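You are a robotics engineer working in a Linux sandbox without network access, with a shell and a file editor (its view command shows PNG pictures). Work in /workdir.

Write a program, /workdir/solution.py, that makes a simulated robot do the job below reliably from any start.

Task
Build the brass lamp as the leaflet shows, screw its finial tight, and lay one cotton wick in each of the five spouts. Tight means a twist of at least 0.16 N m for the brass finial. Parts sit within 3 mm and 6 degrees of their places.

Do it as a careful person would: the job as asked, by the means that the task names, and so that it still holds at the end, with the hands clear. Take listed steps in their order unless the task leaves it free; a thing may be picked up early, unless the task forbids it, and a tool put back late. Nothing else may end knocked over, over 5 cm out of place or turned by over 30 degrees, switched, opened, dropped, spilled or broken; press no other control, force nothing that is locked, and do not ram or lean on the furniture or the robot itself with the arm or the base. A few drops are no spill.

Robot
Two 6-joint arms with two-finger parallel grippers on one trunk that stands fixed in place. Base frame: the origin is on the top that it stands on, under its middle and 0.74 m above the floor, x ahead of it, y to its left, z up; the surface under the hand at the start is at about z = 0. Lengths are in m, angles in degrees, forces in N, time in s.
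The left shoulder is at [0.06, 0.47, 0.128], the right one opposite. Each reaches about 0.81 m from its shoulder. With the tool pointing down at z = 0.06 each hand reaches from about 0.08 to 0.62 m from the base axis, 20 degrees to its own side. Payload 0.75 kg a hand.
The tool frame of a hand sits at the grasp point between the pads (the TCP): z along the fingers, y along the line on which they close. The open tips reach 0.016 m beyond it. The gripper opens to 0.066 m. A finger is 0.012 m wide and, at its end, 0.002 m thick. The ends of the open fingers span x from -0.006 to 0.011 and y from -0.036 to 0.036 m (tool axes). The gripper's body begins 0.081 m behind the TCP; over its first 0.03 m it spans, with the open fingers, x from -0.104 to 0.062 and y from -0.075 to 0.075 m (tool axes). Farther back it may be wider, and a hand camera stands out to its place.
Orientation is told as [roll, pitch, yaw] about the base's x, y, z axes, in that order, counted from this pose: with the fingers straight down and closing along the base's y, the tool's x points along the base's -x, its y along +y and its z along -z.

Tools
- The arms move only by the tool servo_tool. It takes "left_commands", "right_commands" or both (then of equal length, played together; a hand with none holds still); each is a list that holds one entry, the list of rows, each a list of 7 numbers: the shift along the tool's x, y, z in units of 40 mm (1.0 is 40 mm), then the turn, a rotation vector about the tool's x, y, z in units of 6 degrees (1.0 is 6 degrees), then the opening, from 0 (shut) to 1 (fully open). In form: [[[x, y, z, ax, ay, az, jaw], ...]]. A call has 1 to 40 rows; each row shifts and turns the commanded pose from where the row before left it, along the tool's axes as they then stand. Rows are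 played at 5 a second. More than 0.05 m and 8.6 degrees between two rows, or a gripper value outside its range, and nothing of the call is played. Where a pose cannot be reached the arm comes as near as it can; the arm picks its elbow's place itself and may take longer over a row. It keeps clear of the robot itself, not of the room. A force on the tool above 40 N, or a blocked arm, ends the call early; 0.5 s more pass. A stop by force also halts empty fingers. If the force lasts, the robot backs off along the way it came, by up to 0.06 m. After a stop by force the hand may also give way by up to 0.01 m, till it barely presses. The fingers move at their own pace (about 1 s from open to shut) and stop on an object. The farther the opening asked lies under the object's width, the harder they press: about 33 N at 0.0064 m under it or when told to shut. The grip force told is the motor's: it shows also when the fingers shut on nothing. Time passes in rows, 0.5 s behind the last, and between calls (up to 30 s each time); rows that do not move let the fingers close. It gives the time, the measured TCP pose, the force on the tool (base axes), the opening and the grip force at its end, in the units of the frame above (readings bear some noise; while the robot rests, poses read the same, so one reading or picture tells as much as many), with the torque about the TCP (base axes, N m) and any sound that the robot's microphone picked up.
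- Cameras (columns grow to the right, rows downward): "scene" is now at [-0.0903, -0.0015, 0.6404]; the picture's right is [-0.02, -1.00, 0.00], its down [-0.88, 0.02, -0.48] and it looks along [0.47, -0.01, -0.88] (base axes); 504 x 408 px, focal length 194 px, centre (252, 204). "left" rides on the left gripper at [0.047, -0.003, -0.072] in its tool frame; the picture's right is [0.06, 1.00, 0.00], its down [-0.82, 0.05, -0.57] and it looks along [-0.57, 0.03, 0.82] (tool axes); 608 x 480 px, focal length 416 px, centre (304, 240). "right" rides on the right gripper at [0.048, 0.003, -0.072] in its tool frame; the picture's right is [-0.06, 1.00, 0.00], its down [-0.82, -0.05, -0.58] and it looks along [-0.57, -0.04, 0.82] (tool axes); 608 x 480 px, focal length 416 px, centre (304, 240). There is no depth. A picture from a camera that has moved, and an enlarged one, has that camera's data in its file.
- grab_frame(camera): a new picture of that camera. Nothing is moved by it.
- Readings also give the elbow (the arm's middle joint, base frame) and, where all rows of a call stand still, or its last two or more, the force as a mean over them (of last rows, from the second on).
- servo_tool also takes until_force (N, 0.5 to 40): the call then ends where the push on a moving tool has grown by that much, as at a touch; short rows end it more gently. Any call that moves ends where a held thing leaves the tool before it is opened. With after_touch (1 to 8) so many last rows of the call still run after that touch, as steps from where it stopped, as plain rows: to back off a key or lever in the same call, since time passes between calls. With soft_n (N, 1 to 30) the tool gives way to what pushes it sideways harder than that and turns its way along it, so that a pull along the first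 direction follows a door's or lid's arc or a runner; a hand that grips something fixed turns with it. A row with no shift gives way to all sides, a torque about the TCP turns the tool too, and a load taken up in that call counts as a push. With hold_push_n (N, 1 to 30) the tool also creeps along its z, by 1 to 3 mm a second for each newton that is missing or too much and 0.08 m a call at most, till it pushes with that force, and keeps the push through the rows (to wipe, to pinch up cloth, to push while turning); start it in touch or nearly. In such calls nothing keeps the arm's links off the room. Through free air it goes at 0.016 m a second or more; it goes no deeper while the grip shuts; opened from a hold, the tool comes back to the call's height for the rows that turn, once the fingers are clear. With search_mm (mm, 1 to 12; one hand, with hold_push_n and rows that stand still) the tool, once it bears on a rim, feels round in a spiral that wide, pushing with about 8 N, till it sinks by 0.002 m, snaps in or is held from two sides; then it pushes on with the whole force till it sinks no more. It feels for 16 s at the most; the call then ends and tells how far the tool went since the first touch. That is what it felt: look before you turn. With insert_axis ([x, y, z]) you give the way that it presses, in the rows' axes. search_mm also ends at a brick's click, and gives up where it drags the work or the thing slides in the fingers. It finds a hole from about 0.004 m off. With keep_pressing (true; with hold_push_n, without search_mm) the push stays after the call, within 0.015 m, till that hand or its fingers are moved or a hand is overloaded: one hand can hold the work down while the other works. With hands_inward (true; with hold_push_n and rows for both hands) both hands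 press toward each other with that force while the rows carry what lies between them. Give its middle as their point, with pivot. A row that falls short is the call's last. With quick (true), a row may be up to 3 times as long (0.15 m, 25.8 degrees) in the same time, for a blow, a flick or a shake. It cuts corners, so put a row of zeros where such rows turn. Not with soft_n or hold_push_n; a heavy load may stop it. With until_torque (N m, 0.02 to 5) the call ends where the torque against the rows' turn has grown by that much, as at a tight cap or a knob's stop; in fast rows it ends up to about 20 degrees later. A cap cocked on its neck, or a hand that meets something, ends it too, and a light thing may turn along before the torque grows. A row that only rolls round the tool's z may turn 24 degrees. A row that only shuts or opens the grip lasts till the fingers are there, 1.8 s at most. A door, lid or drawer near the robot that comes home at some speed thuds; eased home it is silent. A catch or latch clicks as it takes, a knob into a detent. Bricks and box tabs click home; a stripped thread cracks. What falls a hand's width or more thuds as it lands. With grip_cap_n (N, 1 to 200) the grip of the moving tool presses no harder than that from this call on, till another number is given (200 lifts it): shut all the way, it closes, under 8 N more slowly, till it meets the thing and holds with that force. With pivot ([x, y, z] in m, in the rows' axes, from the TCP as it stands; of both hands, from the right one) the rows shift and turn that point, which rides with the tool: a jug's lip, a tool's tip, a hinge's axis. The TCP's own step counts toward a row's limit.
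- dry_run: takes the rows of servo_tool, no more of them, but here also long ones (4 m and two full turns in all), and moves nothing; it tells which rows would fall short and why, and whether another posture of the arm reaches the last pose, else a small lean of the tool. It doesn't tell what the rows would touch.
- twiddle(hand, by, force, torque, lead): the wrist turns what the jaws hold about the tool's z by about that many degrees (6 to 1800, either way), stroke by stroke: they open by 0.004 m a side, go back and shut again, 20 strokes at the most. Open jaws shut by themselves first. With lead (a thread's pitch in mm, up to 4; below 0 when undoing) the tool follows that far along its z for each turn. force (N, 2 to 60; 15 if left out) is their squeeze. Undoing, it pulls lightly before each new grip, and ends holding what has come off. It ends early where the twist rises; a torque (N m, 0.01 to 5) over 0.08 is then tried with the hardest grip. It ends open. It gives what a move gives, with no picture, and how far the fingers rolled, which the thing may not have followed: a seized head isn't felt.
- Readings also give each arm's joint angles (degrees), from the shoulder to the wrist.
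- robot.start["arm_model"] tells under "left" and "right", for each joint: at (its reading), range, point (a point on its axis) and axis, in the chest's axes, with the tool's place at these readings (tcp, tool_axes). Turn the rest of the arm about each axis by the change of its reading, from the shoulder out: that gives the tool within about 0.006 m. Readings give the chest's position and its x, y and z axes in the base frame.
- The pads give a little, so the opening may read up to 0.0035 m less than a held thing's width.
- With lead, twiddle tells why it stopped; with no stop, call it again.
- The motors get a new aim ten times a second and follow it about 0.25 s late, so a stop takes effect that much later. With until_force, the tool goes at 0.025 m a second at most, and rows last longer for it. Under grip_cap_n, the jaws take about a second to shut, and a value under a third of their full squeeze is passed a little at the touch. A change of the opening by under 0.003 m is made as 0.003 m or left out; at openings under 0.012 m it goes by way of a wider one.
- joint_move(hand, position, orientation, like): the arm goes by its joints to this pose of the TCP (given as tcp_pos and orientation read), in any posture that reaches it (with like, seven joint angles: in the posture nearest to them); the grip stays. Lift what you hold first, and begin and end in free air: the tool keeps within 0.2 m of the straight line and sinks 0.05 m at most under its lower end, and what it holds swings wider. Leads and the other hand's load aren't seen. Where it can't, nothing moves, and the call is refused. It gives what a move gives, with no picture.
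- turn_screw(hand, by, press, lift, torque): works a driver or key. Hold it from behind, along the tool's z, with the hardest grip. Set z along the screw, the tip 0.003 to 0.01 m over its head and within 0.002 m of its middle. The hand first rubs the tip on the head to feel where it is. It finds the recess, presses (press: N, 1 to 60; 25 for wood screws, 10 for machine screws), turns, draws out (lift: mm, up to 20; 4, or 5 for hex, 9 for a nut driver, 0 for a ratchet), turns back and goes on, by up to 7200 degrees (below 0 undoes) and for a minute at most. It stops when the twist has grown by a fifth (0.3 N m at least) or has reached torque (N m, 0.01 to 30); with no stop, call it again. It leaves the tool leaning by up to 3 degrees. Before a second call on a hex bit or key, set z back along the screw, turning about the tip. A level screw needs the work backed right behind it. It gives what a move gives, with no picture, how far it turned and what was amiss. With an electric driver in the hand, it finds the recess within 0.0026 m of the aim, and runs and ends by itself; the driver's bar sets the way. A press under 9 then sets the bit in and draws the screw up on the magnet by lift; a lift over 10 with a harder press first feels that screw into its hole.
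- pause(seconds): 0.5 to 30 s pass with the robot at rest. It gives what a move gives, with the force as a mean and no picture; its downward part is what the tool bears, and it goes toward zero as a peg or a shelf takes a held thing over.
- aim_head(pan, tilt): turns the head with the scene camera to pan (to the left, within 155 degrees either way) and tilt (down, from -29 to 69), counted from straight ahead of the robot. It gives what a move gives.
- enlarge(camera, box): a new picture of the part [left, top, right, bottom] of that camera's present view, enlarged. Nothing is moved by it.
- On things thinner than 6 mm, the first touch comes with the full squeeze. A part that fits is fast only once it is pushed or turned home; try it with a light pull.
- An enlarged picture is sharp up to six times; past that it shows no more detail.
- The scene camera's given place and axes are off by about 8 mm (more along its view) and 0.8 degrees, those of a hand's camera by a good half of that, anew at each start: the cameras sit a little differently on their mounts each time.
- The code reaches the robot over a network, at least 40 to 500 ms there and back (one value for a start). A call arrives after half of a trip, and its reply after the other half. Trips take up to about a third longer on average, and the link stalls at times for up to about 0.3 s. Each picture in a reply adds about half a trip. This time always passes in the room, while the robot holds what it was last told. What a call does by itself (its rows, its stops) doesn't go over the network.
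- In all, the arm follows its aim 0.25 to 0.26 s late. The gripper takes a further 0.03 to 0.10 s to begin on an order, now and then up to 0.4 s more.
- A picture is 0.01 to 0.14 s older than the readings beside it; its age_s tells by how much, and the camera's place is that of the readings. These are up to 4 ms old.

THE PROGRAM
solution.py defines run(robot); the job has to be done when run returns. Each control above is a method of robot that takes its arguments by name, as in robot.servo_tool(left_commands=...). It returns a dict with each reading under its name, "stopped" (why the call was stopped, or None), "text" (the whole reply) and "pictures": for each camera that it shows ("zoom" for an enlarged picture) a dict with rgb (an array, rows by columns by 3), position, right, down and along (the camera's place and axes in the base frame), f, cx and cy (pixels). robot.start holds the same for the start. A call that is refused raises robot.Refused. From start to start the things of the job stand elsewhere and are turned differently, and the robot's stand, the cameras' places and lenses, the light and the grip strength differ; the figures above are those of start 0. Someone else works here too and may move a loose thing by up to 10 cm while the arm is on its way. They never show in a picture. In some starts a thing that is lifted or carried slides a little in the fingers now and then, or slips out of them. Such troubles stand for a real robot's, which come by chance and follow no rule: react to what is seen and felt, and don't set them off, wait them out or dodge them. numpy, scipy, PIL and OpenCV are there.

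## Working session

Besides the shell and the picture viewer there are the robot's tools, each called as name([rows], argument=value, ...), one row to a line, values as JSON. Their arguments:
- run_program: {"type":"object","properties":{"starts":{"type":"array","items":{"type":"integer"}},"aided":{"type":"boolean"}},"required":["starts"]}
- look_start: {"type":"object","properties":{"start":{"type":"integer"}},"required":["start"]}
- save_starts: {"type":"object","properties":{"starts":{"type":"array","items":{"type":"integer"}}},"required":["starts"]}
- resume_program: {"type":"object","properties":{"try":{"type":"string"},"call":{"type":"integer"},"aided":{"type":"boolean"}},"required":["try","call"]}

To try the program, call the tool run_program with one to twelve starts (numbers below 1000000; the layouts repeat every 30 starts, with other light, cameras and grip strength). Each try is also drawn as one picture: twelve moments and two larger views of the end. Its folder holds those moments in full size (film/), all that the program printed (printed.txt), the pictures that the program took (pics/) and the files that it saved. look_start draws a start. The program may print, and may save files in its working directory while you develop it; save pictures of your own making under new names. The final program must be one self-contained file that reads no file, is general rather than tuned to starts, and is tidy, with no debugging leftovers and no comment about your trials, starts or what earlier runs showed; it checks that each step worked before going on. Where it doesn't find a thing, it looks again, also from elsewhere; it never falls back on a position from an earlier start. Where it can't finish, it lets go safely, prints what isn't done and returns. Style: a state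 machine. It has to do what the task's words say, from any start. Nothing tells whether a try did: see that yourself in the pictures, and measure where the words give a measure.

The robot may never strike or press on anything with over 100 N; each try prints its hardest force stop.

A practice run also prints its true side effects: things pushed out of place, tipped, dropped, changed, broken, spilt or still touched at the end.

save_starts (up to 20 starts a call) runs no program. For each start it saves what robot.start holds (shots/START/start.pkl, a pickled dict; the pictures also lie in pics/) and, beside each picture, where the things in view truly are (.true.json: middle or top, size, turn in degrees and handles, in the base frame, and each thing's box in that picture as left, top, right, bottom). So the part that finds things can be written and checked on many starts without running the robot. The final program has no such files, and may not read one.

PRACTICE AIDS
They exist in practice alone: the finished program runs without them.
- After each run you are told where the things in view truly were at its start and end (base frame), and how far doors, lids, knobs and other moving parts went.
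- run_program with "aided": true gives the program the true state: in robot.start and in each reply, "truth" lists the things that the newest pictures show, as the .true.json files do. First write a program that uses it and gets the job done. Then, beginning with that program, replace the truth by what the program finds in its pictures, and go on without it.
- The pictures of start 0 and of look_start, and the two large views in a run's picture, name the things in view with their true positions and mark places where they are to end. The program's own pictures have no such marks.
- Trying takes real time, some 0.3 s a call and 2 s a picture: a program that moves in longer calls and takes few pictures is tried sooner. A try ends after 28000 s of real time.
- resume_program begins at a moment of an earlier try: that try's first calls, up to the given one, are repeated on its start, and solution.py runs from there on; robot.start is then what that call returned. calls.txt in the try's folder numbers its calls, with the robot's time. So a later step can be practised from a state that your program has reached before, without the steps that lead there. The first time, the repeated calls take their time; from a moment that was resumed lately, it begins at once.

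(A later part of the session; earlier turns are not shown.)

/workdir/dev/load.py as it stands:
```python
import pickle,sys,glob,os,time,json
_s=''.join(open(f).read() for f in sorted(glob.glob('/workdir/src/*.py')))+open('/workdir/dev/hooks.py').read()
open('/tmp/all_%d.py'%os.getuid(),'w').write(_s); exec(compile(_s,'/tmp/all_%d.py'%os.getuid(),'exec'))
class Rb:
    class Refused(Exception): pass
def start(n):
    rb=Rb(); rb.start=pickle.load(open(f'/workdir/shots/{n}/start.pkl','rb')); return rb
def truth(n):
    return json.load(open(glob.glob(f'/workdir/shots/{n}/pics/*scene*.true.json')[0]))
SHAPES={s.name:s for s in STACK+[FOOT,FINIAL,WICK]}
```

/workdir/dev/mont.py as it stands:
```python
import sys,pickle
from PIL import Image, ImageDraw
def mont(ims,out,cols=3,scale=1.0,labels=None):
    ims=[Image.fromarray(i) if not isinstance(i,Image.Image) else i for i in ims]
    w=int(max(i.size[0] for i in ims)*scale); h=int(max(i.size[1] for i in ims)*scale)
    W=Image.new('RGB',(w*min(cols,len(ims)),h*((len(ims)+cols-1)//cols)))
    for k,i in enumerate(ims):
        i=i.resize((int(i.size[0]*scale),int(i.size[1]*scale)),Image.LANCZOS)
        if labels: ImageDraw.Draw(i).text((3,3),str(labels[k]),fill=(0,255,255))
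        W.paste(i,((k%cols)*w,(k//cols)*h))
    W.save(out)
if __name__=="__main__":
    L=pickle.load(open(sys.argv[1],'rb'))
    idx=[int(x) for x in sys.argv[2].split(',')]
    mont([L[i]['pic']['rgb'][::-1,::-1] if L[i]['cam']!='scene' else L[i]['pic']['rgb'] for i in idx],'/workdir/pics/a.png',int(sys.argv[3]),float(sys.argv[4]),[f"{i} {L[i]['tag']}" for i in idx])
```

```bash
cd /workdir; cat src/g_plan.py
```

```text
# ---------------------------------------------------------------------------- planning

def posture_cost(arm, q):
    """Low for postures in which the arm moves freely and precisely, infinite if forbidden."""
    _, _, elbow, forearm, wrist, hand = np.moveaxis(np.abs(q) / DEG, -1, 0)
    cost = (2 * ramp(wrist, 35, 11) + ramp(wrist, 112, 124) + 3 * ramp(elbow, 40, 20)
            + 2 * ramp(elbow, 140, 156) + (forearm / 90) ** 2 + ramp(hand, 130, 171))
    for shunned in arm.shunned:
        cost = cost + 4 * ramp(norm(q - shunned), 45 * DEG, 15 * DEG)
    return np.where(arm.linkage.allows(q, 4 * DEG), cost, np.inf)


def rate(world, arm, stages, width=FULL_OPENING, skip=(), others=None, room=1 * MM):
    """The cost of passing the tool through the stages, each a list of candidate poses.

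    It is infinite where a pose is out of reach or leaves less than room to something.
    """
    q = np.stack([arm.joints(stage) for stage in stages], 1)
    cost = posture_cost(arm, q).max(1)
    cost[np.abs(np.diff(q, axis=1)).max((1, 2), initial=0) > 70 * DEG] = np.inf
    for stage in range(len(stages)):
        left = np.nonzero(np.isfinite(cost))[0]
        for some in np.array_split(left, 1 + len(left) // 300) if len(left) else ():
            balls = arm_balls(arm, q[some, stage], width)
            ground, furniture, parts = world.gaps(balls, skip).min(-1)
            gap = np.minimum.reduce([furniture, parts, own_gap(arm, q[some, stage]) + room + 0.008])
            if others is not None:
                gap = np.minimum(gap, ball_gaps(balls, others).min(-1) - 0.012)
            clear = (gap > room) & (ground > room / 2)
            cost[some] += np.where(clear, 3 * ramp(gap, room + 0.012, room) / len(stages), np.inf)
    return cost


def backed_off(tool, distance=0.05):
    """The pose from which the tool approaches a grasp, and to which it withdraws."""
    return tool.shifted(distance * (0.15 * UP - tool.axis))


@dataclass
class Transfer:
    """How an arm takes a part (grip: the tool in the part's axes) and where it lets it go.

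    start is the part's pose, turned by whichever of its symmetries suits the grip. The
    fingers come with the given opening and stop at width.
    """
    cost: float
    arm: Arm
    part: Part
    start: Pose
    grip: Pose
    opening: float
    width: float
    goal: Pose


def plan_transfer(world, arms, part, grasps, goals, goal_costs, hover):
    """The cheapest way to bring a part to one of the goals, coming down from the height hover.

    The fingers open less wide where there is no room for more.
    """
    shape, best = part.shape, None
    grasps = [(grip, width) for grip, width in grasps
              if np.min(shape.distance(grip.apply(hand_balls(width + 3 * MM)[:, :3]))
                        - hand_balls(width)[:, 3]) > -0.5 * MM]
    grips, width = Pose.stack([grip for grip, _ in grasps]), max(width for _, width in grasps)
    turns = Pose.upright(np.zeros(3), shape.spins())
    if shape.reversible:
        over = Pose(shape.height * UP, turn(X, math.pi)) @ turns
        turns = Pose(np.vstack([turns.p, over.p]), np.vstack([turns.R, over.R]))

    def askew(tools):
        """A cost for fingers that don't close level with each other."""
        return (np.maximum(np.abs(tools.R[:, 2, 1]) - abs(grips.R[0, 2, 1]), 0) / 0.25) ** 2

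    def placing_costs(arm, start, grip):
        places = goals @ grip
        rise = np.outer(hover - goals.p[:, 2], UP)
        stages = [places, backed_off(places, shape.withdrawal), places.shifted(rise / 2),
                  places.shifted(rise)]
        way = np.nan_to_num(norm(arm.joints(places) - arm.joints(start @ grip)))
        return goal_costs + askew(places) + rate(world, arm, stages, width + shape.play, [part]) + way / 4

    picks = (part.pose @ turns @ grips[:, None]).flattened()
    stages = [picks, backed_off(picks, 0.025), backed_off(picks), picks.shifted(0.04 * UP)]
    for opening in (width + 16 * MM, width + 8 * MM)[int(part.in_dish):]:
        for arm in arms:
            crossing = 3 * ramp(-arm.side * part.middle[1], -0.05, 0.2)
            pick_costs = askew(picks) + crossing + rate(world, arm, stages, opening, [part])
            pick_costs = pick_costs.reshape(len(grasps), -1)
            for index in np.argsort(pick_costs.min(1)):
                if pick_costs[index].min() >= (best.cost if best else np.inf):
                    break
                grip, start = grips[index], part.pose @ turns[np.argmin(pick_costs[index])]
                costs = pick_costs[index].min() + placing_costs(arm, start, grip)
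                if costs.min() < (best.cost if best else np.inf):
                    best = Transfer(costs.min(), arm, part, start, grip, opening, width,
                                    goals[np.argmin(costs)])
        if best:
            return best
    return None


def plan_threading(world, arms, part):
    """To the rod; where the hand can't follow all the way, the part slides the rest."""
    slides = np.array([1, 10, 20, 30, 40, 55])[:, None] * MM
    spins = np.arange(0, 360, 10) * DEG
    goals = Pose.upright(world.rod(SEATS[part.shape] + slides[..., None]), spins).flattened()
    return plan_transfer(world, arms, part, part.shape.grasps(range(-30, 61, 5)), goals,
                         (goals.p[:, 2] - SEATS[part.shape]) / 0.012, ROD_TOP + 0.02)


def plan_wick(world, arms, wick, seat):
    """To its seat in the dish, rolled about its length if that helps; the deeper grip is preferred."""
    goals = (seat @ Pose.upright(np.zeros(3), np.arange(0, 360, 10) * DEG)).shifted(0.7 * MM * UP)
    tilts = [*range(-135, -44, 5), *range(45, 136, 5)]
    grasps = list(WICK.grasps(tilts))
    plans = [plan_transfer(world, arms, wick, some, goals, cost, seat.p[2] + 0.04)
             for some, cost in ((grasps[:len(tilts)], 0.0), (grasps[len(tilts):], 1.5))]
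    return min(filter(None, plans), key=lambda plan: plan.cost, default=None)


@dataclass
class Stroke:
    """How an arm turns the finial: with the tool at this tilt, half either way from a heading."""
    arm: Arm
    tilt: int
    yaw: float
    half: float

    @property
    def step(self):
        """The turn per row that keeps the wrist at an easy pace."""
        return min(22 * DEG, 0.065 / max(math.sin(self.tilt * DEG), 0.01))

    @property
    def pace(self):
        return self.half / (20 + 4 * self.half / self.step)

    def tool(self, point):
        """The tool's pose in the middle of a stroke, with the finial's foot at that point."""
        return Pose.upright(point, self.yaw) @ next(FINIAL.grasps([self.tilt]))[0]


def plan_strokes(world, arms, skip):
    """The longest sweep about the rod for each arm and each tilt, the quickest first."""
    yaws, strokes = np.arange(0, 360, 5) * DEG, []
    for arm in arms:
        for tilt in range(0, 41, 5):
            stages = [Stroke(arm, tilt, yaws, 0).tool(world.rod(z)) for z in (ROD_TOP + 5 * MM, SEATS[FINIAL])]
            q = arm.joints(stages[0])
            free = np.isfinite(rate(world, arm, stages, 2 * FINIAL.radius + FINIAL.play, skip))
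            free &= (q[:, 2] > 27 * DEG) & (q[:, 4] > 20 * DEG)
            onward = free & np.roll(free, -1) & (np.abs(np.roll(q, -1, 0) - q).max(1) < 15 * DEG)
            runs = [np.argmin(np.roll(onward, -first)) for first in range(len(yaws))]
            half = min(max(runs) * 2.5 * DEG, 150 * DEG)
            if half > 15 * DEG:
                strokes.append(Stroke(arm, tilt, yaws[np.argmax(runs)] + max(runs) * 2.5 * DEG, half))
    return sorted(strokes, key=lambda stroke: -stroke.pace)


def plan_screwing(world, stroke, part):
    """To the rod's tip, held as the stroke needs it."""
    goals = Pose.upright(world.rod(ROD_TOP), np.array([stroke.yaw]))
    return plan_transfer(world, [stroke.arm], part, [next(FINIAL.grasps([stroke.tilt]))], goals, 0.0,
                         ROD_TOP + 0.02)


def free_spots(world, part, taker, count=10):
    """Roomy places on the board, near the lamp or near the arm that is to take the part next."""
    grid = np.stack(np.meshgrid(np.arange(-0.1, 0.091, 0.03), np.arange(-0.24, 0.241, 0.03), BOARD_TOP), -1)
    spots = world.board.apply(grid.reshape(-1, 3))
    size = max(part.shape.radius, part.shape.height / 2) + 0.01
    gap = np.minimum(world.parts_distance(spots + 0.015 * UP, [part]), world.rails_distance(spots)) - size
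    cost = 2 * ramp(gap, 0.045, 0) + norm(flat(spots - world.foot.pose.p)) / 0.15
    if taker:
        cost += 8 * ramp(norm(flat(spots - taker.linkage.shoulder)), 0.35, 0.65)
    order = [index for index in np.argsort(cost) if gap[index] > 0]
    chosen = []
    for index in order:
        if len(chosen) < count and all(norm(spots[index] - spots[other]) > 0.05 for other in chosen):
            chosen.append(index)
    return spots[chosen], cost[chosen]


def plan_standing(world, arms, part, taker=None):
    """To a free place on the board, upright."""
    spots, costs = free_spots(world, part, taker)
    goals = Pose.upright(spots[:, None], np.arange(0, 360, 20) * DEG).flattened()
    return plan_transfer(world, arms, part, part.shape.grasps(range(-60, 71, 5)), goals,
                         np.repeat(costs, 18), 0.06)


def plan_laying(world, arms, part, taker=None):
    """To a free place, on its side with its top toward a shoulder, where it is easily stood up."""
    shape, goals, goal_costs = part.shape, [], []
    tilt = shape.rests[np.argmin(np.abs(shape.rests - math.pi / 2))]
    for spot, cost in zip(*free_spots(world, part, taker)):
        toward = min((arm.linkage.shoulder - spot for arm in arms), key=norm)
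        for yaw in math.atan2(toward[1], toward[0]) + np.array([-30, 30]) * DEG:
            for spin in (0, math.pi):
                axes = turn(UP, yaw) @ turn(Y, tilt) @ turn(UP, spin)
                goals.append(world.rested(shape, Pose(spot + 0.03 * UP - axes @ shape.middle, axes)))
                goal_costs.append(cost)
    return plan_transfer(world, arms, part, shape.grasps(range(-170, 181, 10)), Pose.stack(goals),
                         np.array(goal_costs), 0.07)


def viewpoints(arm, targets, yaws, tilts, distances, dip=0.0):
    """Tool poses whose camera has a target at dip beyond its middle, away from the fingers."""
    mount = arm.calibration.mount
    offsets = mount.p + np.outer(distances, turn(Y, dip) @ mount.axis)
    axes = tool_axes(np.radians(yaws)[:, None], np.radians(tilts)).reshape(-1, 1, 3, 3)
    return Pose(np.reshape(targets, (-1, 1, 1, 3)) - (axes @ offsets[..., None])[..., 0], axes).flattened()


def plan_calibration(world, arm, random, count=7):
    """Postures that look at the board's corners and edges and differ as much as they can."""
    spots = np.array([[-1, 1, 0], [1, 1, 0], [-1, 0.4, 0], [1, 0.3, 0]]) * [*BOARD_HALF, 0] * [1, arm.side, 1]
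    poses = viewpoints(arm, world.board.apply(spots), range(0, 360, 20), (-10, 10, 30, 45), (0.2, 0.3), 8 * DEG)
    cost = rate(world, arm, [poses], room=0.035) + 0.5 * random.random(len(poses.p))
    cost[poses.p[:, 2] < 0.08] = np.inf
    q = arm.joints(poses[cost < min(cost.min() + 2.5, 1e3)])
    chosen = [arm.q]
    for _ in range(count if len(q) else 0):
        apart = norm((q[:, None] - np.array(chosen)) * [1.5, 1.5, 1, 1, 1, 0.5]).min(1)
        chosen.append(q[np.argmax(apart)])
    tour, chosen = chosen[:1], chosen[1:]
    while chosen:
        tour.append(chosen.pop(np.argmin(norm(np.array(chosen) - tour[-1]))))
    return tour[1:]


def plan_view(world, arm, target, tilts, distances, dip=8 * DEG):
    """The easiest posture from which the camera sees the target, or None."""
    poses = viewpoints(arm, target, range(0, 360, 20), tilts, distances, dip)
    cost = rate(world, arm, [poses], room=0.02)
    return arm.joints(poses[np.argmin(cost)]) if np.isfinite(cost.min()) else None


def plan_watching(world, arm, slopes, points, others, screen, wanted):
    """A posture from which the camera sees the points at the rod's tip from the side.

    slopes are the angles (degrees) at which it may look down, others balls to keep clear of
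    and screen those that may hide the points. The view should show offsets along wanted.
    """
    target = world.rod(ROD_TOP + 0.01)
    poses = viewpoints(arm, target, range(0, 360, 10), 47 - np.array(slopes), (0.19, 0.23), 8 * DEG)
    poses = Pose(np.vstack([poses.p, arm.pose.p]), np.vstack([poses.R, arm.pose.R[None]]))
    cost = rate(world, arm, [poses], others=others, room=0.008)
    cameras = poses @ arm.calibration.mount
    sights = target - cameras.p
    slope = angle_between(sights[-1], UP) / DEG - 90
    stays = (angle_between(cameras.axis[-1], sights[-1]) < 12 * DEG and norm(sights[-1]) < 0.25
             and min(slopes) - 3 < slope < max(slopes) + 3)
    cost[-1] += -2 if stays else np.inf
    across = norm(np.cross(unit(flat(sights)), wanted))
    cost += norm(wanted) * (6 * ramp(across, 0.95, 0.5) + 20 * ramp(across, 0.5, 0))
    for index in np.nonzero(np.isfinite(cost))[0]:
        cost[index] += 5 * hidden_by(screen, cameras.p[index], points).mean()
    if not np.isfinite(cost.min()):
        raise Setback(f"the {arm.name} hand finds no place to watch the rod from")
    return arm.joints(poses[np.argmin(cost)])


def waypoints_near(arm, ends, random, count=70):
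    """Random postures round each end of a route and above the way between them."""
    sizes = random.choice([0.02, 0.04, 0.08], (count, 1))
    twists = sizes * (random.normal(size=(count, 6)) * [1, 1, 0.7, 3, 3, 3] + [0, 0, 1.2, 0, 0, 0])
    twists[:3] = np.outer([0.05, 0.12, 0.2], [0, 0, 1, 0, 0, 0])
    between = ends[0] + random.random((count, 6)) * (ends[1] - ends[0])
    between += random.random((count, 1)) * (np.radians([0, -25, 100, 0, 85, 0]) - between) * [0, 1, 1, 1, 1, 0]
    between[:, 0] += random.normal(size=count) * 20 * DEG
    q = np.vstack([between] + [arm.joints(arm.calibration.tool(end).nudged(twists)) for end in ends])
    return q[arm.linkage.allows(q)]


def plan_route(world, arm, goal, others, room, random):
    """Waypoints that take the arm to the goal's joint angles, or None."""
    def measure(q):
        balls = arm_balls(arm, q, max(arm.width, arm.jaw), arm.held)
        return balls[..., :3], np.vstack([world.gaps(balls), [ball_gaps(balls, others) - 0.01]])

    def free(q):
        """Where every ball keeps the room, or gains on what little it has at the ends."""
        places, gaps = measure(q)
        needed = np.minimum(*(gap - 2 * MM + 0.25 * norm(places - place) for place, gap in zip(
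            end_places, np.moveaxis(end_gaps, 1, 0)[:, :, None])))
        return (own_gap(arm, q) > own_room) & np.all(gaps > np.minimum(needed, room), (0, 2))

    def obstacle(a, b):
        """A posture between a and b that isn't free, or None."""
        path = np.linspace(a, b, 3 + int(np.abs(b - a) @ [0.5, 0.5, 0.4, 0.2, 0.2, 0.1] / 0.02))[1:-1]
        for some in (path[::5], path):
            blocked = some[~free(some)]
            if len(blocked):
                return blocked[len(blocked) // 2]
        return None

    ends = np.array([arm.q, goal])
    end_places, end_gaps = measure(ends)
    own_room = min(0, own_gap(arm, ends).min() - 3 * MM)
    if obstacle(*ends) is None:
        return ends[1:]
    nodes = waypoints_near(arm, ends, random)
    nodes = np.vstack([ends, nodes[free(nodes)]])
    weights = np.array([2, 2, 2, 1, 1, 0.5])
    starts = (nodes * weights)[:, None]
    stops = starts.swapaxes(0, 1)
    lengths = norm(stops - starts) + 0.3
    checked = np.zeros(lengths.shape, bool)
    for _ in range(150):
        onward, route = dijkstra(lengths, indices=1, return_predecessors=True)[1], [0]
        if onward[0] < 0:
            break
        while route[-1] != 1:
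            route.append(onward[route[-1]])
        for a, b in sorted(zip(route, route[1:]), key=min):
            blocked = None if checked[a, b] else obstacle(nodes[a], nodes[b])
            if blocked is not None:
                lengths[a, b] = lengths[b, a] = np.inf
                lengths += 0.3 * ~checked * ramp(rod_distance(blocked * weights, starts, stops), 0.35, 0)
                break
            checked[a, b] = checked[b, a] = True
        else:
            return nodes[route[1:]]
    return None
```

```bash
cd /workdir; cat src/f_find.py src/e_world.py
```

```text
# ---------------------------------------------------------------------------- finding things

def fit_part(edges, picture, pose, prior, search, screen=None):
    """Fits a part's edges within a search distance; screen holds balls that may hide some."""
    def outline(picture, pose):
        for points, normals, judge in edges(picture, pose):
            seen = slice(None) if screen is None else ~hidden_by(screen, picture.pose.p, points)
            yield points[seen], normals[seen], judge

    scale = picture.scale(pose.p)
    widest, finest = max(search * scale, 4), max(0.5 * MM * scale, 3)
    reaches = np.geomspace(widest, finest, 2 + int(math.log2(1 + widest / finest)))
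    return fit_outline(outline, [picture], pose, prior, [*reaches, finest])


def bore_shows(shape, picture, pose):
    """How plainly a dark bore shows where the pose has one (0 to 1)."""
    for points, _, judge in shape.face_edges(pose.inverse().at(picture.pose.p)):
        if judge is hole_edge:
            rim = pose.apply(points)
            inner, outer = (picture.sample(picture.project(rim.mean(0) + size * (rim - rim.mean(0))))
                            for size in (0.5, 1.6))
            return hole_edge(inner, outer).mean()
    return 0.0


def fit_resting(shape, picture, pose, world, search):
    """The best fit of a part that lies on the board, on the table or across an edge."""
    way = unit(pose.at(shape.middle) - picture.pose.p)
    starts, edge = [(pose, 0.3 * DEG)], world.nearest_edge(shape, world.rested(shape, pose, way))
    if edge is not None:
        middle = Pose(pose.at(shape.middle), np.eye(3))
        starts += [(middle @ Pose(np.zeros(3), turn(edge, lean * DEG)) @ middle.inverse() @ pose, 6 * DEG)
                   for lean in (0, -20, 20)]
    fits = []
    for pose, lean in starts:
        prior = spread(np.array([search, search, 0.7 * MM]), np.array([lean, lean, 15 * DEG]))
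        for width in (search, search / 3):
            fit = fit_part(shape.outline, picture, world.rested(shape, pose, way), prior, width)
            pose = fit.pose
        fits.append(Part(shape, pose, fit.support + 0.15 * bore_shows(shape, picture, pose)
                         - 0.07 * (lean > 1 * DEG)))
        if fits[0].score > 0.95:
            break
    return max(fits, key=lambda part: part.score)


def brass_blobs(picture, world, known):
    """The brass areas of the work area, less the known parts: (corner, mask, spot) of each."""
    mask = is_brass(picture.rgb) > 0.5
    for part in known:
        mask &= part.shape.paint(picture, part.pose, np.zeros(mask.shape, np.uint8)) == 0
    mask[rows, columns] = world.in_work_area(picture.on_level(np.column_stack([columns, rows]), 0.02))
    labels, _ = ndimage.label(ndimage.binary_opening(ndimage.binary_fill_holes(mask), iterations=2))
    for label, box in enumerate(ndimage.find_objects(labels), 1):
        corner, blob = np.array([box[1].start, box[0].start]), labels[box] == label
        yield corner, blob, picture.on_level(corner + np.argwhere(blob).mean(0)[::-1], 0.025)


def match_silhouettes(picture, corner, blob, spot, shapes):
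    """The shapes and resting poses whose silhouettes best match a brass area."""
    scale = picture.scale(spot)
    zoom, border, area = min(1.0, 700 / scale), int(0.012 * scale), blob.sum() / scale ** 2
    padded = cv2.resize(np.pad(blob, border).astype(np.float32), None, fx=zoom, fy=zoom,
                        interpolation=cv2.INTER_AREA)
    matches = []
    for shape in shapes:
        half = int(1.35 * math.hypot(shape.radius, shape.height / 2) * scale * zoom) + 4
        for axes in shape.resting_axes() if area > shape.radius * shape.height else ():
            pose = Pose(spot - axes @ shape.middle, axes)
            inside = shape.paint(picture, pose, np.zeros((2 * half + 1,) * 2, np.uint8), zoom,
                                 picture.project(spot) - half / zoom)
            around = cv2.dilate(inside, np.ones((5, 5), np.uint8)) - inside
            kernel = inside / inside.sum() - 0.6 * around / max(around.sum(), 1)
            response = cv2.filter2D(padded, -1, kernel, borderType=cv2.BORDER_CONSTANT)
            _, score, _, place = cv2.minMaxLoc(response)
            middle = picture.on_level((np.array(place) + 0.5) / zoom - 0.5 + corner - border, 0.025)
            matches.append(Part(shape, pose.shifted(middle - spot), score + 0.04 * (axes[2, 2] > 0.99)))
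    kept = []
    for match in sorted(matches, key=lambda match: -match.score):
        if match.score > max(0.55, kept[0].score - 0.15 if kept else 0) and len(kept) < 6 and all(
                other.shape is not match.shape or angle_between(match.pose.axis, other.pose.axis) > 0.7
                for other in kept):
            kept.append(match)
    return kept


def recognise(pictures, shapes, world, known=()):
    """Finds at most one part of each shape among the brass things in these pictures."""
    found = []
    for least in (0.8, 0.68, 0.58):
        missing = [shape for shape in shapes if all(part.shape is not shape for part in found)]
        candidates, spots = [], []
        for picture in pictures if missing else ():
            for corner, blob, spot in brass_blobs(picture, world, [*known, *found]):
                whole = corner.min() > 1 and np.all(corner + blob.shape[::-1] < picture.size - 1)
                if any(norm(spot - other) < 0.01 for other in spots) or (least > 0.7 and not whole):
                    continue
                spots += [spot] * bool(whole)
                for match in match_silhouettes(picture, corner, blob, spot, missing):
                    part = fit_resting(match.shape, picture, match.pose, world, 4 * MM)
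                    part.score = 0.6 * part.score + 0.4 * match.score
                    candidates.append((part, picture))
        for part, picture in sorted(candidates, key=lambda entry: -entry[0].score):
            taken, own = np.zeros((2, *picture.rgb.shape[:2]), np.uint8)
            for other in found:
                other.shape.paint(picture, other.pose, taken)
            part.shape.paint(picture, part.pose, own)
            if (part.score > least and (own & taken).sum() < 0.4 * own.sum()
                    and all(other.shape is not part.shape for other in found)):
                found.append(part)
    return found


def is_cotton(rgb):
    return (rgb[..., 1] > 70) & (redness(rgb) < 0.2) & (yellowness(rgb) < 0.3)


def find_wicks(picture, world):
    """The wicks that lie on the board."""
    mask = is_cotton(picture.rgb) & ~ndimage.binary_dilation(
        ndimage.binary_opening(is_brass(picture.rgb) > 0.5, iterations=2), iterations=2)
    local = world.on_board(picture.on_level(np.column_stack([columns, rows]), BOARD_TOP))
    mask[rows, columns] = np.all(np.abs(local[:, :2]) < BOARD_HALF - 2 * MM, 1)
    labels, _ = ndimage.label(ndimage.binary_closing(mask, iterations=2))
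    for label, box in enumerate(ndimage.find_objects(labels), 1):
        rows, columns = np.nonzero(labels[box] == label)
        if len(rows) < 40:
            continue
        pixels = np.column_stack([columns + box[1].start, rows + box[0].start])
        on_rails = (world.rails is None
                    or world.rails_distance(picture.on_level(pixels.mean(0), RAIL_TOP)) < RAIL_OFFSET)
        height = (RAIL_TOP if on_rails else BOARD_TOP) + WICK.radius
        points = picture.on_level(pixels, height)
        centre = points.mean(0)
        along = np.linalg.eigh(np.cov(points.T))[1][:, 2]
        ends = np.percentile((points - centre) @ along, [0.5, 99.5])
        width = np.std((points - centre) @ np.cross(UP, along))
        if (abs(np.ptp(ends) - WICK.height) < 0.009 and 1.1 * MM < width < 3 * MM
                and not world.behind_lamp(picture.pose.p, centre)):
            yield Part(WICK, Pose.along(centre + (ends.mean() - WICK.height / 2) * along, along))


def wick_ends(picture, pose):
    eye = pose.inverse().at(picture.pose.p)
    for end, outward in ((0 * UP, -UP), (WICK.height * UP, UP)):
        across = unit(np.cross(eye - end, UP))
        points = end + np.outer(np.linspace(-2, 2, 7) * MM, across)
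        normals = sight_normals(eye, points, across, outward)
        yield pose.apply(points + 1.5 * MM * unit(flat(normals))), normals @ pose.R.T, cotton_edge


def fit_held_wick(picture, pose, screen):
    """Fits the ends of a wick that the fingers leave free only along its length."""
    prior = spread(np.array([0.5, 0.5, 3]) * MM, 0.3 * DEG)
    axes = np.kron(np.eye(2), pose.R)
    return fit_part(wick_ends, picture, pose, axes @ prior @ axes.T, 6 * MM, screen)


def cotton_on_brass(picture):
    """For each pixel, how much it looks like cotton rather than brass or glare (0 to 1)."""
    green = ndimage.grey_opening(picture.rgb[..., 1], 7)
    glare = ramp(green / ndimage.maximum_filter(cv2.medianBlur(green, 5), 121), 0.94, 0.98)
    return is_grey(picture.rgb) * (1 - glare)


def lying_in_dish(middle, along):
    """The pose of a wick that lies there: on the dish's floor, in a spout or across the rim."""
    seat = WICK_SEATS[0]
    steps = np.linspace(-0.5, 0.5, 27) * WICK.height
    points = flat(middle) + np.outer(steps, along)
    radius = norm(points)
    aside = radius * np.abs(wrap(5 * np.arctan2(points[:, 1], points[:, 0]))) / 5
    spout = (radius > 50 * MM) * (radius - seat.p[0]) * seat.axis[2] / seat.axis[0]
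    rim = np.interp(radius, np.array([48, 53, 58, 61]) * MM, [0, 13 * MM, 13 * MM, 0])
    heights = seat.p[2] + np.where(aside < 5 * MM, spout, rim)
    slopes = np.arange(-0.5, 0.5, 0.01)
    lowest = np.max(heights - np.outer(slopes, steps), 1)
    best = np.argmin(lowest + 1 * MM * np.abs(slopes))
    axis = unit(along + slopes[best] * UP)
    return Pose.along(flat(middle) + lowest[best] * UP - WICK.height / 2 * axis, axis)


def wicks_in_dish(picture, dish):
    """The poses, in the dish's axes, of the wicks that a picture from above shows in it."""
    seat, cell = WICK_SEATS[0], 0.5 * MM

    def square(half):
        line = np.arange(-round(half / cell), round(half / cell) + 1) * cell
        return np.stack(np.meshgrid(line, line, [0.0]), -1)[:, :, 0]

    def raised(points):
        """At the height of a seated wick's axis."""
        heights = seat.p[2] + seat.axis[2] / seat.axis[0] * np.maximum(norm(flat(points)) - seat.p[0], 0)
        return flat(points) + heights[..., None] * UP

    def template(yaw):
        along, across, _ = np.moveaxis(np.abs(square(0.032) @ turn(UP, yaw)), -1, 0)
        beyond = (along - WICK.height * seat.axis[0] / 2) / MM
        core = ramp(across / MM, 2.7, 2.2)
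        inside = core * ramp(beyond, 0.25, -0.25)
        caps = core * ramp(beyond, 4, 3.5) - inside
        flanks = (beyond < 0) * ramp(np.abs(across / MM - 4.6), 1.2, 0.7)
        return (inside - caps - flanks) / inside.sum()

    grid = raised(square(0.085))
    finial = FINIAL.paint(picture, dish.shifted((SEATS[FINIAL] - SEATS[DISH]) * UP),
                          np.zeros(picture.rgb.shape[:2], np.uint8))
    evidence = cv2.remap(np.float32((cotton_on_brass(picture) - 0.4) * (1 - finial)),
                         np.float32(picture.project(dish.apply(grid))), None, cv2.INTER_LINEAR)
    yaws = np.arange(0, 180, 1.5) * DEG
    responses = np.array([cv2.filter2D(evidence, -1, template(yaw)) for yaw in yaws])
    scores = responses.max(0) * (norm(flat(grid)) < DISH.radius)
    for _ in range(5):
        place = np.unravel_index(np.argmax(scores), scores.shape)
        log("  wick score", scores[place])  # dev
        if scores[place] < 0.42:
            return
        middle, along = flat(grid[place]), heading(yaws[np.argmax(responses[:, place[0], place[1]])])
        along *= math.copysign(1, along @ middle)
        reach = WICK.height / 2 * along
        scores[rod_distance(flat(grid), middle - reach, middle + reach) < 5 * MM] = 0
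        yield lying_in_dish(middle - 0.4 * MM * along, along)  # the raised end looks a little long


def rod_offset(picture, foot, heights, search, screen):
    """How far aside the rod stands in a picture: direction, distance and edge strength."""
    aside = unit(np.cross(foot + heights[0] * UP - picture.pose.p, UP))
    step = 0.1 * MM
    offsets = np.arange(-round(search / step) - 40, round(search / step) + 41) * step
    points = foot + np.arange(*heights, 0.25 * MM)[:, None, None] * UP + offsets[:, None] * aside
    points = points[picture.shows(points).all(1)
                    & ~hidden_by(screen, picture.pose.p, points[:, len(offsets) // 2])]
    if len(points) < 16:
        return aside, 0.0, 0.0
    strip = ndimage.uniform_filter1d(np.log(picture.sample(picture.project(points)) + 12), 8, axis=0)
    edges = np.sqrt(np.minimum(norm(strip[:, 4:] - strip[:, :-4]), 0.3)).mean(0) ** 2
    half = round((THREAD_RADIUS if heights[0] > ROD_TOP - 1.5 * THREAD_LENGTH else ROD_RADIUS) / step)
    pairs = ndimage.gaussian_filter1d(np.sqrt(edges[2 * half:] * edges[:-2 * half]), 1.5)
    best = np.argmax(pairs)
    return aside, offsets[best + half + 2], pairs[best]


# ---------------------------------------------------------------------------- the room

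@dataclass(eq=False)
class Part:
    """A part and its pose: in the room or, while it is held, in the tool's axes."""
    shape: Shape
    pose: Pose
    score: float = 0.0

    @property
    def middle(self):
        return self.pose.at(self.shape.middle)

    @property
    def in_dish(self):
        return self.middle[2] > SEATS[DISH]


def balls_in(low, high, radius):
    """Balls (x, y, z, radius) that fill a box; all given in mm."""
    lines = [np.linspace(a + radius, b - radius, 1 + math.ceil((b - a - 2 * radius) / (1.7 * radius + 1)))
             for a, b in zip(low, high)]
    return np.stack(np.meshgrid(*lines, [radius]), -1).reshape(-1, 4) * MM


def moved_balls(pose, balls):
    points = pose.apply(balls[..., :3])
    return np.concatenate([points, np.broadcast_to(balls[..., 3:], points.shape[:-1] + (1,))], -1)


FINGER_BALLS = np.vstack([
    balls_in((back, 0, z - half), (front, 2 * half, z + half), half) for z, back, front, half in (
        (15, -1.5, 7.7, 1), (11, -3, 9, 1.8), (6, -5, 10, 3), (-1, -7, 12, 4.5), (-11, -11, 14, 7),
        (-24, -16, 18, 9.5), (-40, -24, 22, 13), (-57, -29, 25, 15))])
BODY_BALLS = np.vstack([
    balls_in((-34, -77, -104), (22, 77, -70), 12),
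    balls_in((-110, -28, -142), (-54, 28, -89), 14),
    balls_in((24, -23, -106), (66, 23, -68), 14),
    balls_in((-62, -18, -136), (-26, 18, -100), 18)])
WRIST_BALLS = balls_in((-38, -38, -235), (38, 38, -95), 38)


def hand_balls(width):
    finger = FINGER_BALLS + [0, width / 2, 0, 0]
    return np.vstack([finger, finger * [1, -1, 1, 1], BODY_BALLS, WRIST_BALLS])


def link_balls(arm, q):
    """Balls along the upper arm and the forearm."""
    elbow, wrist, _, _ = arm.linkage.chain(q + arm.calibration.offsets)
    shoulder = arm.linkage.shoulder
    points = np.stack([a + share * (b - a) for a, b in ((shoulder, elbow), (elbow, wrist))
                       for share in (0.17, 0.33, 0.5, 0.67, 0.83, 1)][2:], -2)
    balls = np.concatenate([points, np.full(points.shape[:-1] + (1,), 0.04)], -1)
    return moved_balls(arm.calibration.base, balls)


def arm_balls(arm, q, width=FULL_OPENING, held=None):
    """The links, the hand and what it holds, as balls in the room."""
    hand = hand_balls(width)
    if held:
        hand = np.vstack([hand, moved_balls(held.pose, held.shape.balls())])
    return np.concatenate([link_balls(arm, q), moved_balls(arm.calibration.tool(q), hand)], -2)


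def ball_gaps(these, those):
    """The gap between each of these balls and the nearest of those."""
    those = np.swapaxes(those, -1, -2)
    squares = (np.sum(these[..., :3] ** 2, -1, keepdims=True) - 2 * these[..., :3] @ those[..., :3, :]
               + np.sum(those[..., :3, :] ** 2, -2, keepdims=True))
    return (np.sqrt(np.maximum(squares, 0)) - these[..., 3:] - those[..., 3:, :]).min(-1)


def own_gap(arm, q):
    """The gap between the hand's body and the arm that carries it."""
    body = moved_balls(arm.calibration.tool(q), BODY_BALLS)
    return ball_gaps(link_balls(arm, q)[..., :-1, :], body).min(-1)


def hidden_by(balls, eye, points):
    """Which points lie behind any of the balls, seen from the eye."""
    rays, centres = points - eye, balls[:, :3] - eye
    depth = unit(rays) @ centres.T
    aside = np.sum(centres ** 2, -1) - depth ** 2
    return np.any((aside < balls[:, 3] ** 2) & (depth > 0.02) & (depth < norm(rays)[:, None]), 1)


class World:
    """What is known of the room: the board, the loose parts and the lamp as far as built."""
    POST = np.array([[0, 0, -0.05], [0, 0, 0.05], [-0.08, 0, 0.65]])

    def __init__(self, board):
        self.board = board
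        self.loose, self.built = [], []
        self.foot = self.rails = None
        self.doubtful = None  # a part that should be on the rod but hasn't been seen there

    @property
    def parts(self):
        return [part for part in [self.foot, self.doubtful, *self.built, *self.loose] if part]

    def confirm(self):
        self.built.append(self.doubtful)
        self.doubtful = None

    def on_board(self, points):
        return (points - self.board.p) @ self.board.R

    def rod(self, height):
        return flat(self.foot.pose.p) + height * UP

    def placed(self, shape):
        return next((part for part in self.built if part.shape is shape), None)

    def move_lamp(self, point):
        """Notes a new place of the foot, and so of all that sits on it."""
        for part in self.parts[1:]:
            if part.in_dish or part not in self.loose:
                part.pose = part.pose.shifted(flat(point - self.foot.pose.p))
        self.foot = Part(FOOT, Pose.upright(flat(point) + BOARD_TOP * UP))

    def empty_seats(self):
        """Where the wicks are to lie in the spouts that have none yet."""
        seats = self.placed(DISH).pose @ WICK_SEATS
        wicks = [part.middle for part in self.built if part.shape is WICK]
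        return [seats[k] for k in range(5) if all(norm(seats[k].at(WICK.middle) - wick) > 0.02 for wick in wicks)]

    def behind_lamp(self, eye, point):
        """Whether the foot or the dish is in the way from the eye to a point on the board."""
        share = (SEATS[DISH] + 0.022 - point[2]) / (eye[2] - point[2])
        if self.placed(DISH) and share < 1 and norm(flat(point + share * (eye - point) - self.rod(0))) < 0.08:
            return True
        return norm(flat(point - self.rod(0))) < FOOT.radius

    def in_work_area(self, points):
        x, y = np.moveaxis(self.on_board(points)[..., :2], -1, 0)
        return (x > -0.3) & (x < BOARD_HALF[0] + 0.035) & (np.abs(y) < BOARD_HALF[1] + 0.1)

    def rails_distance(self, points):
        if self.rails is None:
            return np.inf
        return box_distance(np.abs(self.on_board(points) - self.rails), RAIL_OFFSET * X, RAIL_HALF)

    def ground_distance(self, points):
        local = self.on_board(points)
        board = box_distance(local, UP * (BOARD_TOP - 0.05), np.append(BOARD_HALF, 0.05))
        return np.minimum(np.minimum(local[..., 2], board), self.rails_distance(points))

    def furniture_distance(self, points):
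        """From the camera post, the arms' bases, the leaflet and what stands behind the board."""
        local = self.on_board(points)
        behind = local[..., 0] - BOARD_HALF[0] - 8 * MM
        leaflet = np.maximum.reduce([0.94 * (0.364 * local[..., 2] - behind), local[..., 2] - 0.27,
                                     np.abs(local[..., 1]) - 0.33])
        mirrored = np.abs(points) * Y + points * (X + UP)
        return np.minimum.reduce([
            leaflet, np.maximum(-behind + 0.01, local[..., 2] - 0.12),
            rod_distance(points, *self.POST[:2]) - 0.052, rod_distance(points, *self.POST[1:]) - 0.04,
            box_distance(mirrored, np.array([0, 0.47, 0]), np.array([0.135, 0.075, 0.02])),
            box_distance(mirrored, np.array([0.06, 0.47, 0.08]), np.array([0.05, 0.05, 0.08]))])

    def parts_distance(self, points, skip=()):
        """From the rod and the parts, up to 0.1 m."""
        distance = np.full(points.shape[:-1], 0.1)
        if self.foot and self.foot not in skip:
            rod = rod_distance(points, self.rod(0.03), self.rod(ROD_TOP - ROD_RADIUS)) - ROD_RADIUS
            distance = np.minimum(distance, rod)
        for part in self.parts:
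            if part not in skip:
                size = max(part.shape.radius, part.shape.height / 2)
                near = np.sum((points - part.middle) ** 2, -1) < (size + 0.08) ** 2
                local = (points[near] - part.pose.p) @ part.pose.R
                distance[near] = np.minimum(distance[near], part.shape.distance(local))
        return distance

    def gaps(self, balls, skip=()):
        """Each ball's gaps to the ground, to the furniture and to the parts."""
        points = balls[..., :3]
        return np.array([self.ground_distance(points), self.furniture_distance(points),
                         self.parts_distance(points, skip)]) - balls[..., 3]

    def rested(self, shape, pose, way=-UP):
        """The pose shifted along a downward direction until the part touches the ground."""
        points = shape.rings().reshape(-1, 3)
        for _ in range(6):
            gap = self.ground_distance(pose.apply(points)).min()
            pose = pose.shifted(way * gap / max(-way[2], 0.3))
        return pose

    def nearest_edge(self, shape, pose):
        """The direction of a board edge that the part may be leaning on, or None."""
        beyond = np.abs(self.on_board(pose.apply(shape.rings().reshape(-1, 3)))[:, :2]) - BOARD_HALF
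        if beyond.max(1).min() > 6 * MM or beyond.max() < -2 * MM:
            return None
        return self.board.R[:, 1 - np.argmax(beyond.max(0))]
```

```bash
cd /workdir; cat dev/hooks.py; cat dev/rec.py | head -80; ls runs | tail -40; cat > /tmp/g1.py <<'EOF'
import pickle,glob,sys,re
for f in sorted(glob.glob('/workdir/runs/01[3-9]_*/**/rec.pkl',recursive=True)):
    try:
        d=pickle.load(open(f,'rb'))
    except Exception as e:
        print(f,'ERR',e); continue
    print(f, type(d), list(d.keys()) if isinstance(d,dict) else len(d))
    break
EOF
python /tmp/g1.py
```

```text
import pickle, time, traceback, types, zlib, base64
KEPT, CLOCK, SNAPS = [], [None], []
np.set_printoptions(precision=2, suppress=True, linewidth=220)
def log(*args):
    print("[%3d %5.0f]" % (CLOCK[0].calls, CLOCK[0].time) if CLOCK[0] else "", *[("%.2f" % a if isinstance(a, (float, np.floating)) else a) for a in args])
def _plain(v):
    if isinstance(v, Pose): return ("Pose", v.p, v.R)
    if isinstance(v, Picture): return ("Picture", v.call, v.pose.p, v.pose.R)
    return v
def keep(**entry):
    KEPT.append({k: _plain(v) for k, v in entry.items()} | {"call": CLOCK[0].calls if CLOCK[0] else 0})
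def freeze(v, memo):
    if isinstance(v, Shape): return ("@shape", v.name)
    if isinstance(v, types.MethodType): return ("@method", v.__name__)
    if type(v).__name__ in ("Recorder", "Rb"): return ("@robot",)
    if globals().get(type(v).__name__) is type(v) and hasattr(v, "__dict__"):
        if id(v) in memo: return ("@ref", id(v))
        memo[id(v)] = v
        return ("@obj", id(v), type(v).__name__, {k: freeze(x, memo) for k, x in v.__dict__.items() if k != "rgb"})
    if isinstance(v, dict): return ("@dict", [(freeze(k, memo), freeze(x, memo)) for k, x in v.items() if not (isinstance(k, str) and k in ("pictures", "truth"))])
    if isinstance(v, (list, tuple, set)): return ("@" + type(v).__name__, [freeze(x, memo) for x in v])
    return v
def thaw(v, robot, memo):
    if not isinstance(v, tuple): return v
    if v[0] == "@shape": return next(s for s in [FOOT, WICK, *SEATS] if s.name == v[1])
    if v[0] == "@method": return getattr(next(iter(memo.values())), v[1], None)
    if v[0] == "@robot": return robot
    if v[0] == "@ref": return memo[v[1]]
    if v[0] == "@obj":
        memo[v[1]] = o = object.__new__(globals()[v[2]])
        for k, x in v[3].items(): o.__dict__[k] = thaw(x, robot, memo)
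        return o
    if v[0] == "@dict": return {thaw(k, robot, memo): thaw(x, robot, memo) for k, x in v[1]}
    return dict(list=list, tuple=tuple, set=set)[v[0][1:]](thaw(x, robot, memo) for x in v[1])
def snap(job, label):
    log("STATE", label)
    if CLOCK[0]: SNAPS.append((CLOCK[0].calls, label, zlib.compress(pickle.dumps(freeze(job, {})))))
_init = Picture.__init__
def _picture(self, data):
    _init(self, data); self.call = CLOCK[0].calls if CLOCK[0] else 0
Picture.__init__ = _picture
def true_of(reply, name):
    return [(t["centre"], t["yaw"], t["tilt"], t["foot_top_z"][1]) for t in reply.get("truth") or [] if name in t["name"]]
RESUME = None
class Recorder:
    def __init__(self, robot):
        self.robot, self.start, self.Refused, self.calls, self.time, self.record = robot, robot.start, robot.Refused, 0, 0, []
        if RESUME: self.calls = RESUME[0]; self.record = [("replayed", {}, "replayed")] * RESUME[0]
    def __getattr__(self, name):
        def call(**args):
            self.calls += 1
            try: reply = getattr(self.robot, name)(**args)
            except self.Refused as e:
                self.record.append((name, args, "refused: " + str(e))); raise
            self.time = reply.get("time", self.time)
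            slim = dict(reply); slim["pictures"] = {c: {k: v for k, v in p.items() if k != "rgb"} for c, p in reply.get("pictures", {}).items()}
            self.record.append((name, args, slim))
            if "heard" in reply.get("text", "") or reply.get("stopped"): log("   TEXT", name, [l for l in reply["text"].split("\n") if "heard" in l or "stopped" in l])
            return reply
        return call
def run(robot):
    CLOCK[0] = rec = Recorder(robot)
    try:
        JOB[0] = thaw(pickle.loads(zlib.decompress(base64.b64decode(RESUME[2]))), rec, {}) if RESUME else Job(rec)
        main(JOB[0])
    except Exception:
        print(traceback.format_exc())
    finally:
        snap(JOB[0], "end")
        pickle.dump(dict(start=None if RESUME else robot.start, record=rec.record, kept=KEPT, snaps=SNAPS), open("rec.pkl", "wb"))
JOB = [None]
Job.TIME_LIMIT = 1600
def main(job):
    job.run(getattr(job, RESUME[1])) if RESUME else job.run(job.orient)
exec(open('/workdir/dev/load.py').read())
sys.path.insert(0,'/workdir/dev')
from mont import mont
from PIL import Image
class Run:
    def __init__(self,tag):
        self.dir=(glob.glob(f'/workdir/runs/{tag}')+glob.glob(f'/workdir/runs/{tag}*'))[0]; d=pickle.load(open(self.dir+'/rec.pkl','rb'))
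        self.start,self.record,self.kept,self.state,self.snaps=d['start'],d['record'],d['kept'],d.get('state'),d.get('snaps')
        files=sorted(f for f in glob.glob(self.dir+'/pics/*.png') if not os.path.basename(f).startswith('000'))
        files.sort(key=lambda f:int(os.path.basename(f).split('_')[0]))
        calls=[i+1 for i,r in enumerate(self.record) if not isinstance(r[2],str) and r[2].get('pictures')]
        self.files=dict(zip(calls,files[len(files)-len(calls):]))
    def data(self,call):
        p=dict(list(self.record[call-1][2]['pictures'].values())[0]); p['rgb']=np.array(Image.open(self.files[call]).convert('RGB')); return p
    def picture(self,entry):
        _,call,p,R=entry; pic=Picture(self.data(call)); pic.pose=Pose(p,R); return pic
    def job(self,call=1e9):
        return thaw(pickle.loads(zlib.decompress([x for x in self.snaps if x[0]<=call][-1][2])),Rb(),{})
    def arms(self):
        rb=Rb(); rb.start=self.start; arms={h:Arm(rb,h) for h in('left','right')}
        for h in arms:
            arms[h].calibration.told_mount=Pose(*self.state['mount'][h]); arms[h].calibration.set(self.state['cal'][h])
        return arms
    def show(self,calls,cols=3,scale=1.0,out='/workdir/pics/a.png'):
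        ims=[]
        for c in calls:
            a=self.record[c-1][1]; rgb=self.data(c)['rgb']
            rgb=(255*(rgb/255)**0.75).astype(np.uint8)
            ims.append(rgb if a.get('camera')=='scene' else np.ascontiguousarray(rgb[::-1,::-1]))
        mont(ims,out,cols,scale,['%d %s'%(c,self.record[c-1][1].get('camera')) for c in calls])
P=lambda e:Pose(e[1],e[2])
def draw(p,groups,flip=True,k=1):
    im=cv2.resize((255*(p.rgb/255)**0.7).astype(np.uint8),None,fx=k,fy=k,interpolation=cv2.INTER_CUBIC)
    for pts,n,j in groups:
        for u in p.project(pts): cv2.circle(im,tuple(np.int32((u+0.5)*k*8-4).tolist()),12,(0,255,255) if j is brass_edge else (0,255,0),-1,cv2.LINE_AA,3)
    return np.ascontiguousarray(im[::-1,::-1]) if flip else im
if __name__=='__main__':
    r=Run(sys.argv[1])
    if len(sys.argv)>2: r.show([int(c) for c in sys.argv[2].split(',')],int(sys.argv[3]) if len(sys.argv)>3 else 3,float(sys.argv[4]) if len(sys.argv)>4 else 1)
    else: print(list(r.files))
def world_of(r):
    s=r.state; W=World(Pose(*s['board'])); W.rails=s['rails']; mk=lambda t:Part(SHAPES[t[0]],Pose(t[1],t[2]))
    W.foot=mk(s['foot']); W.loose=[mk(t) for t in s['loose']]; W.built=[mk(t) for t in s['built']]; return W
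008_start11
009_start0
010_start0
010_start4
011_start0
012_start0
013_start4
014_start4
015_start0
015_start1
015_start11
015_start13
015_start18
015_start2
015_start4
015_start7
016_start0
016_start1
016_start13
016_start14
016_start18
016_start2
016_start22
016_start27
016_start3
016_start4
016_start5
016_start7
017_start36
017_start38
017_start39
017_start40
017_start41
017_start42
017_start45
017_start46
017_start47
017_start49
017_start50
017_start51
/workdir/runs/013_start4/rec.pkl <class 'dict'> ['start', 'record', 'kept', 'snaps']
```

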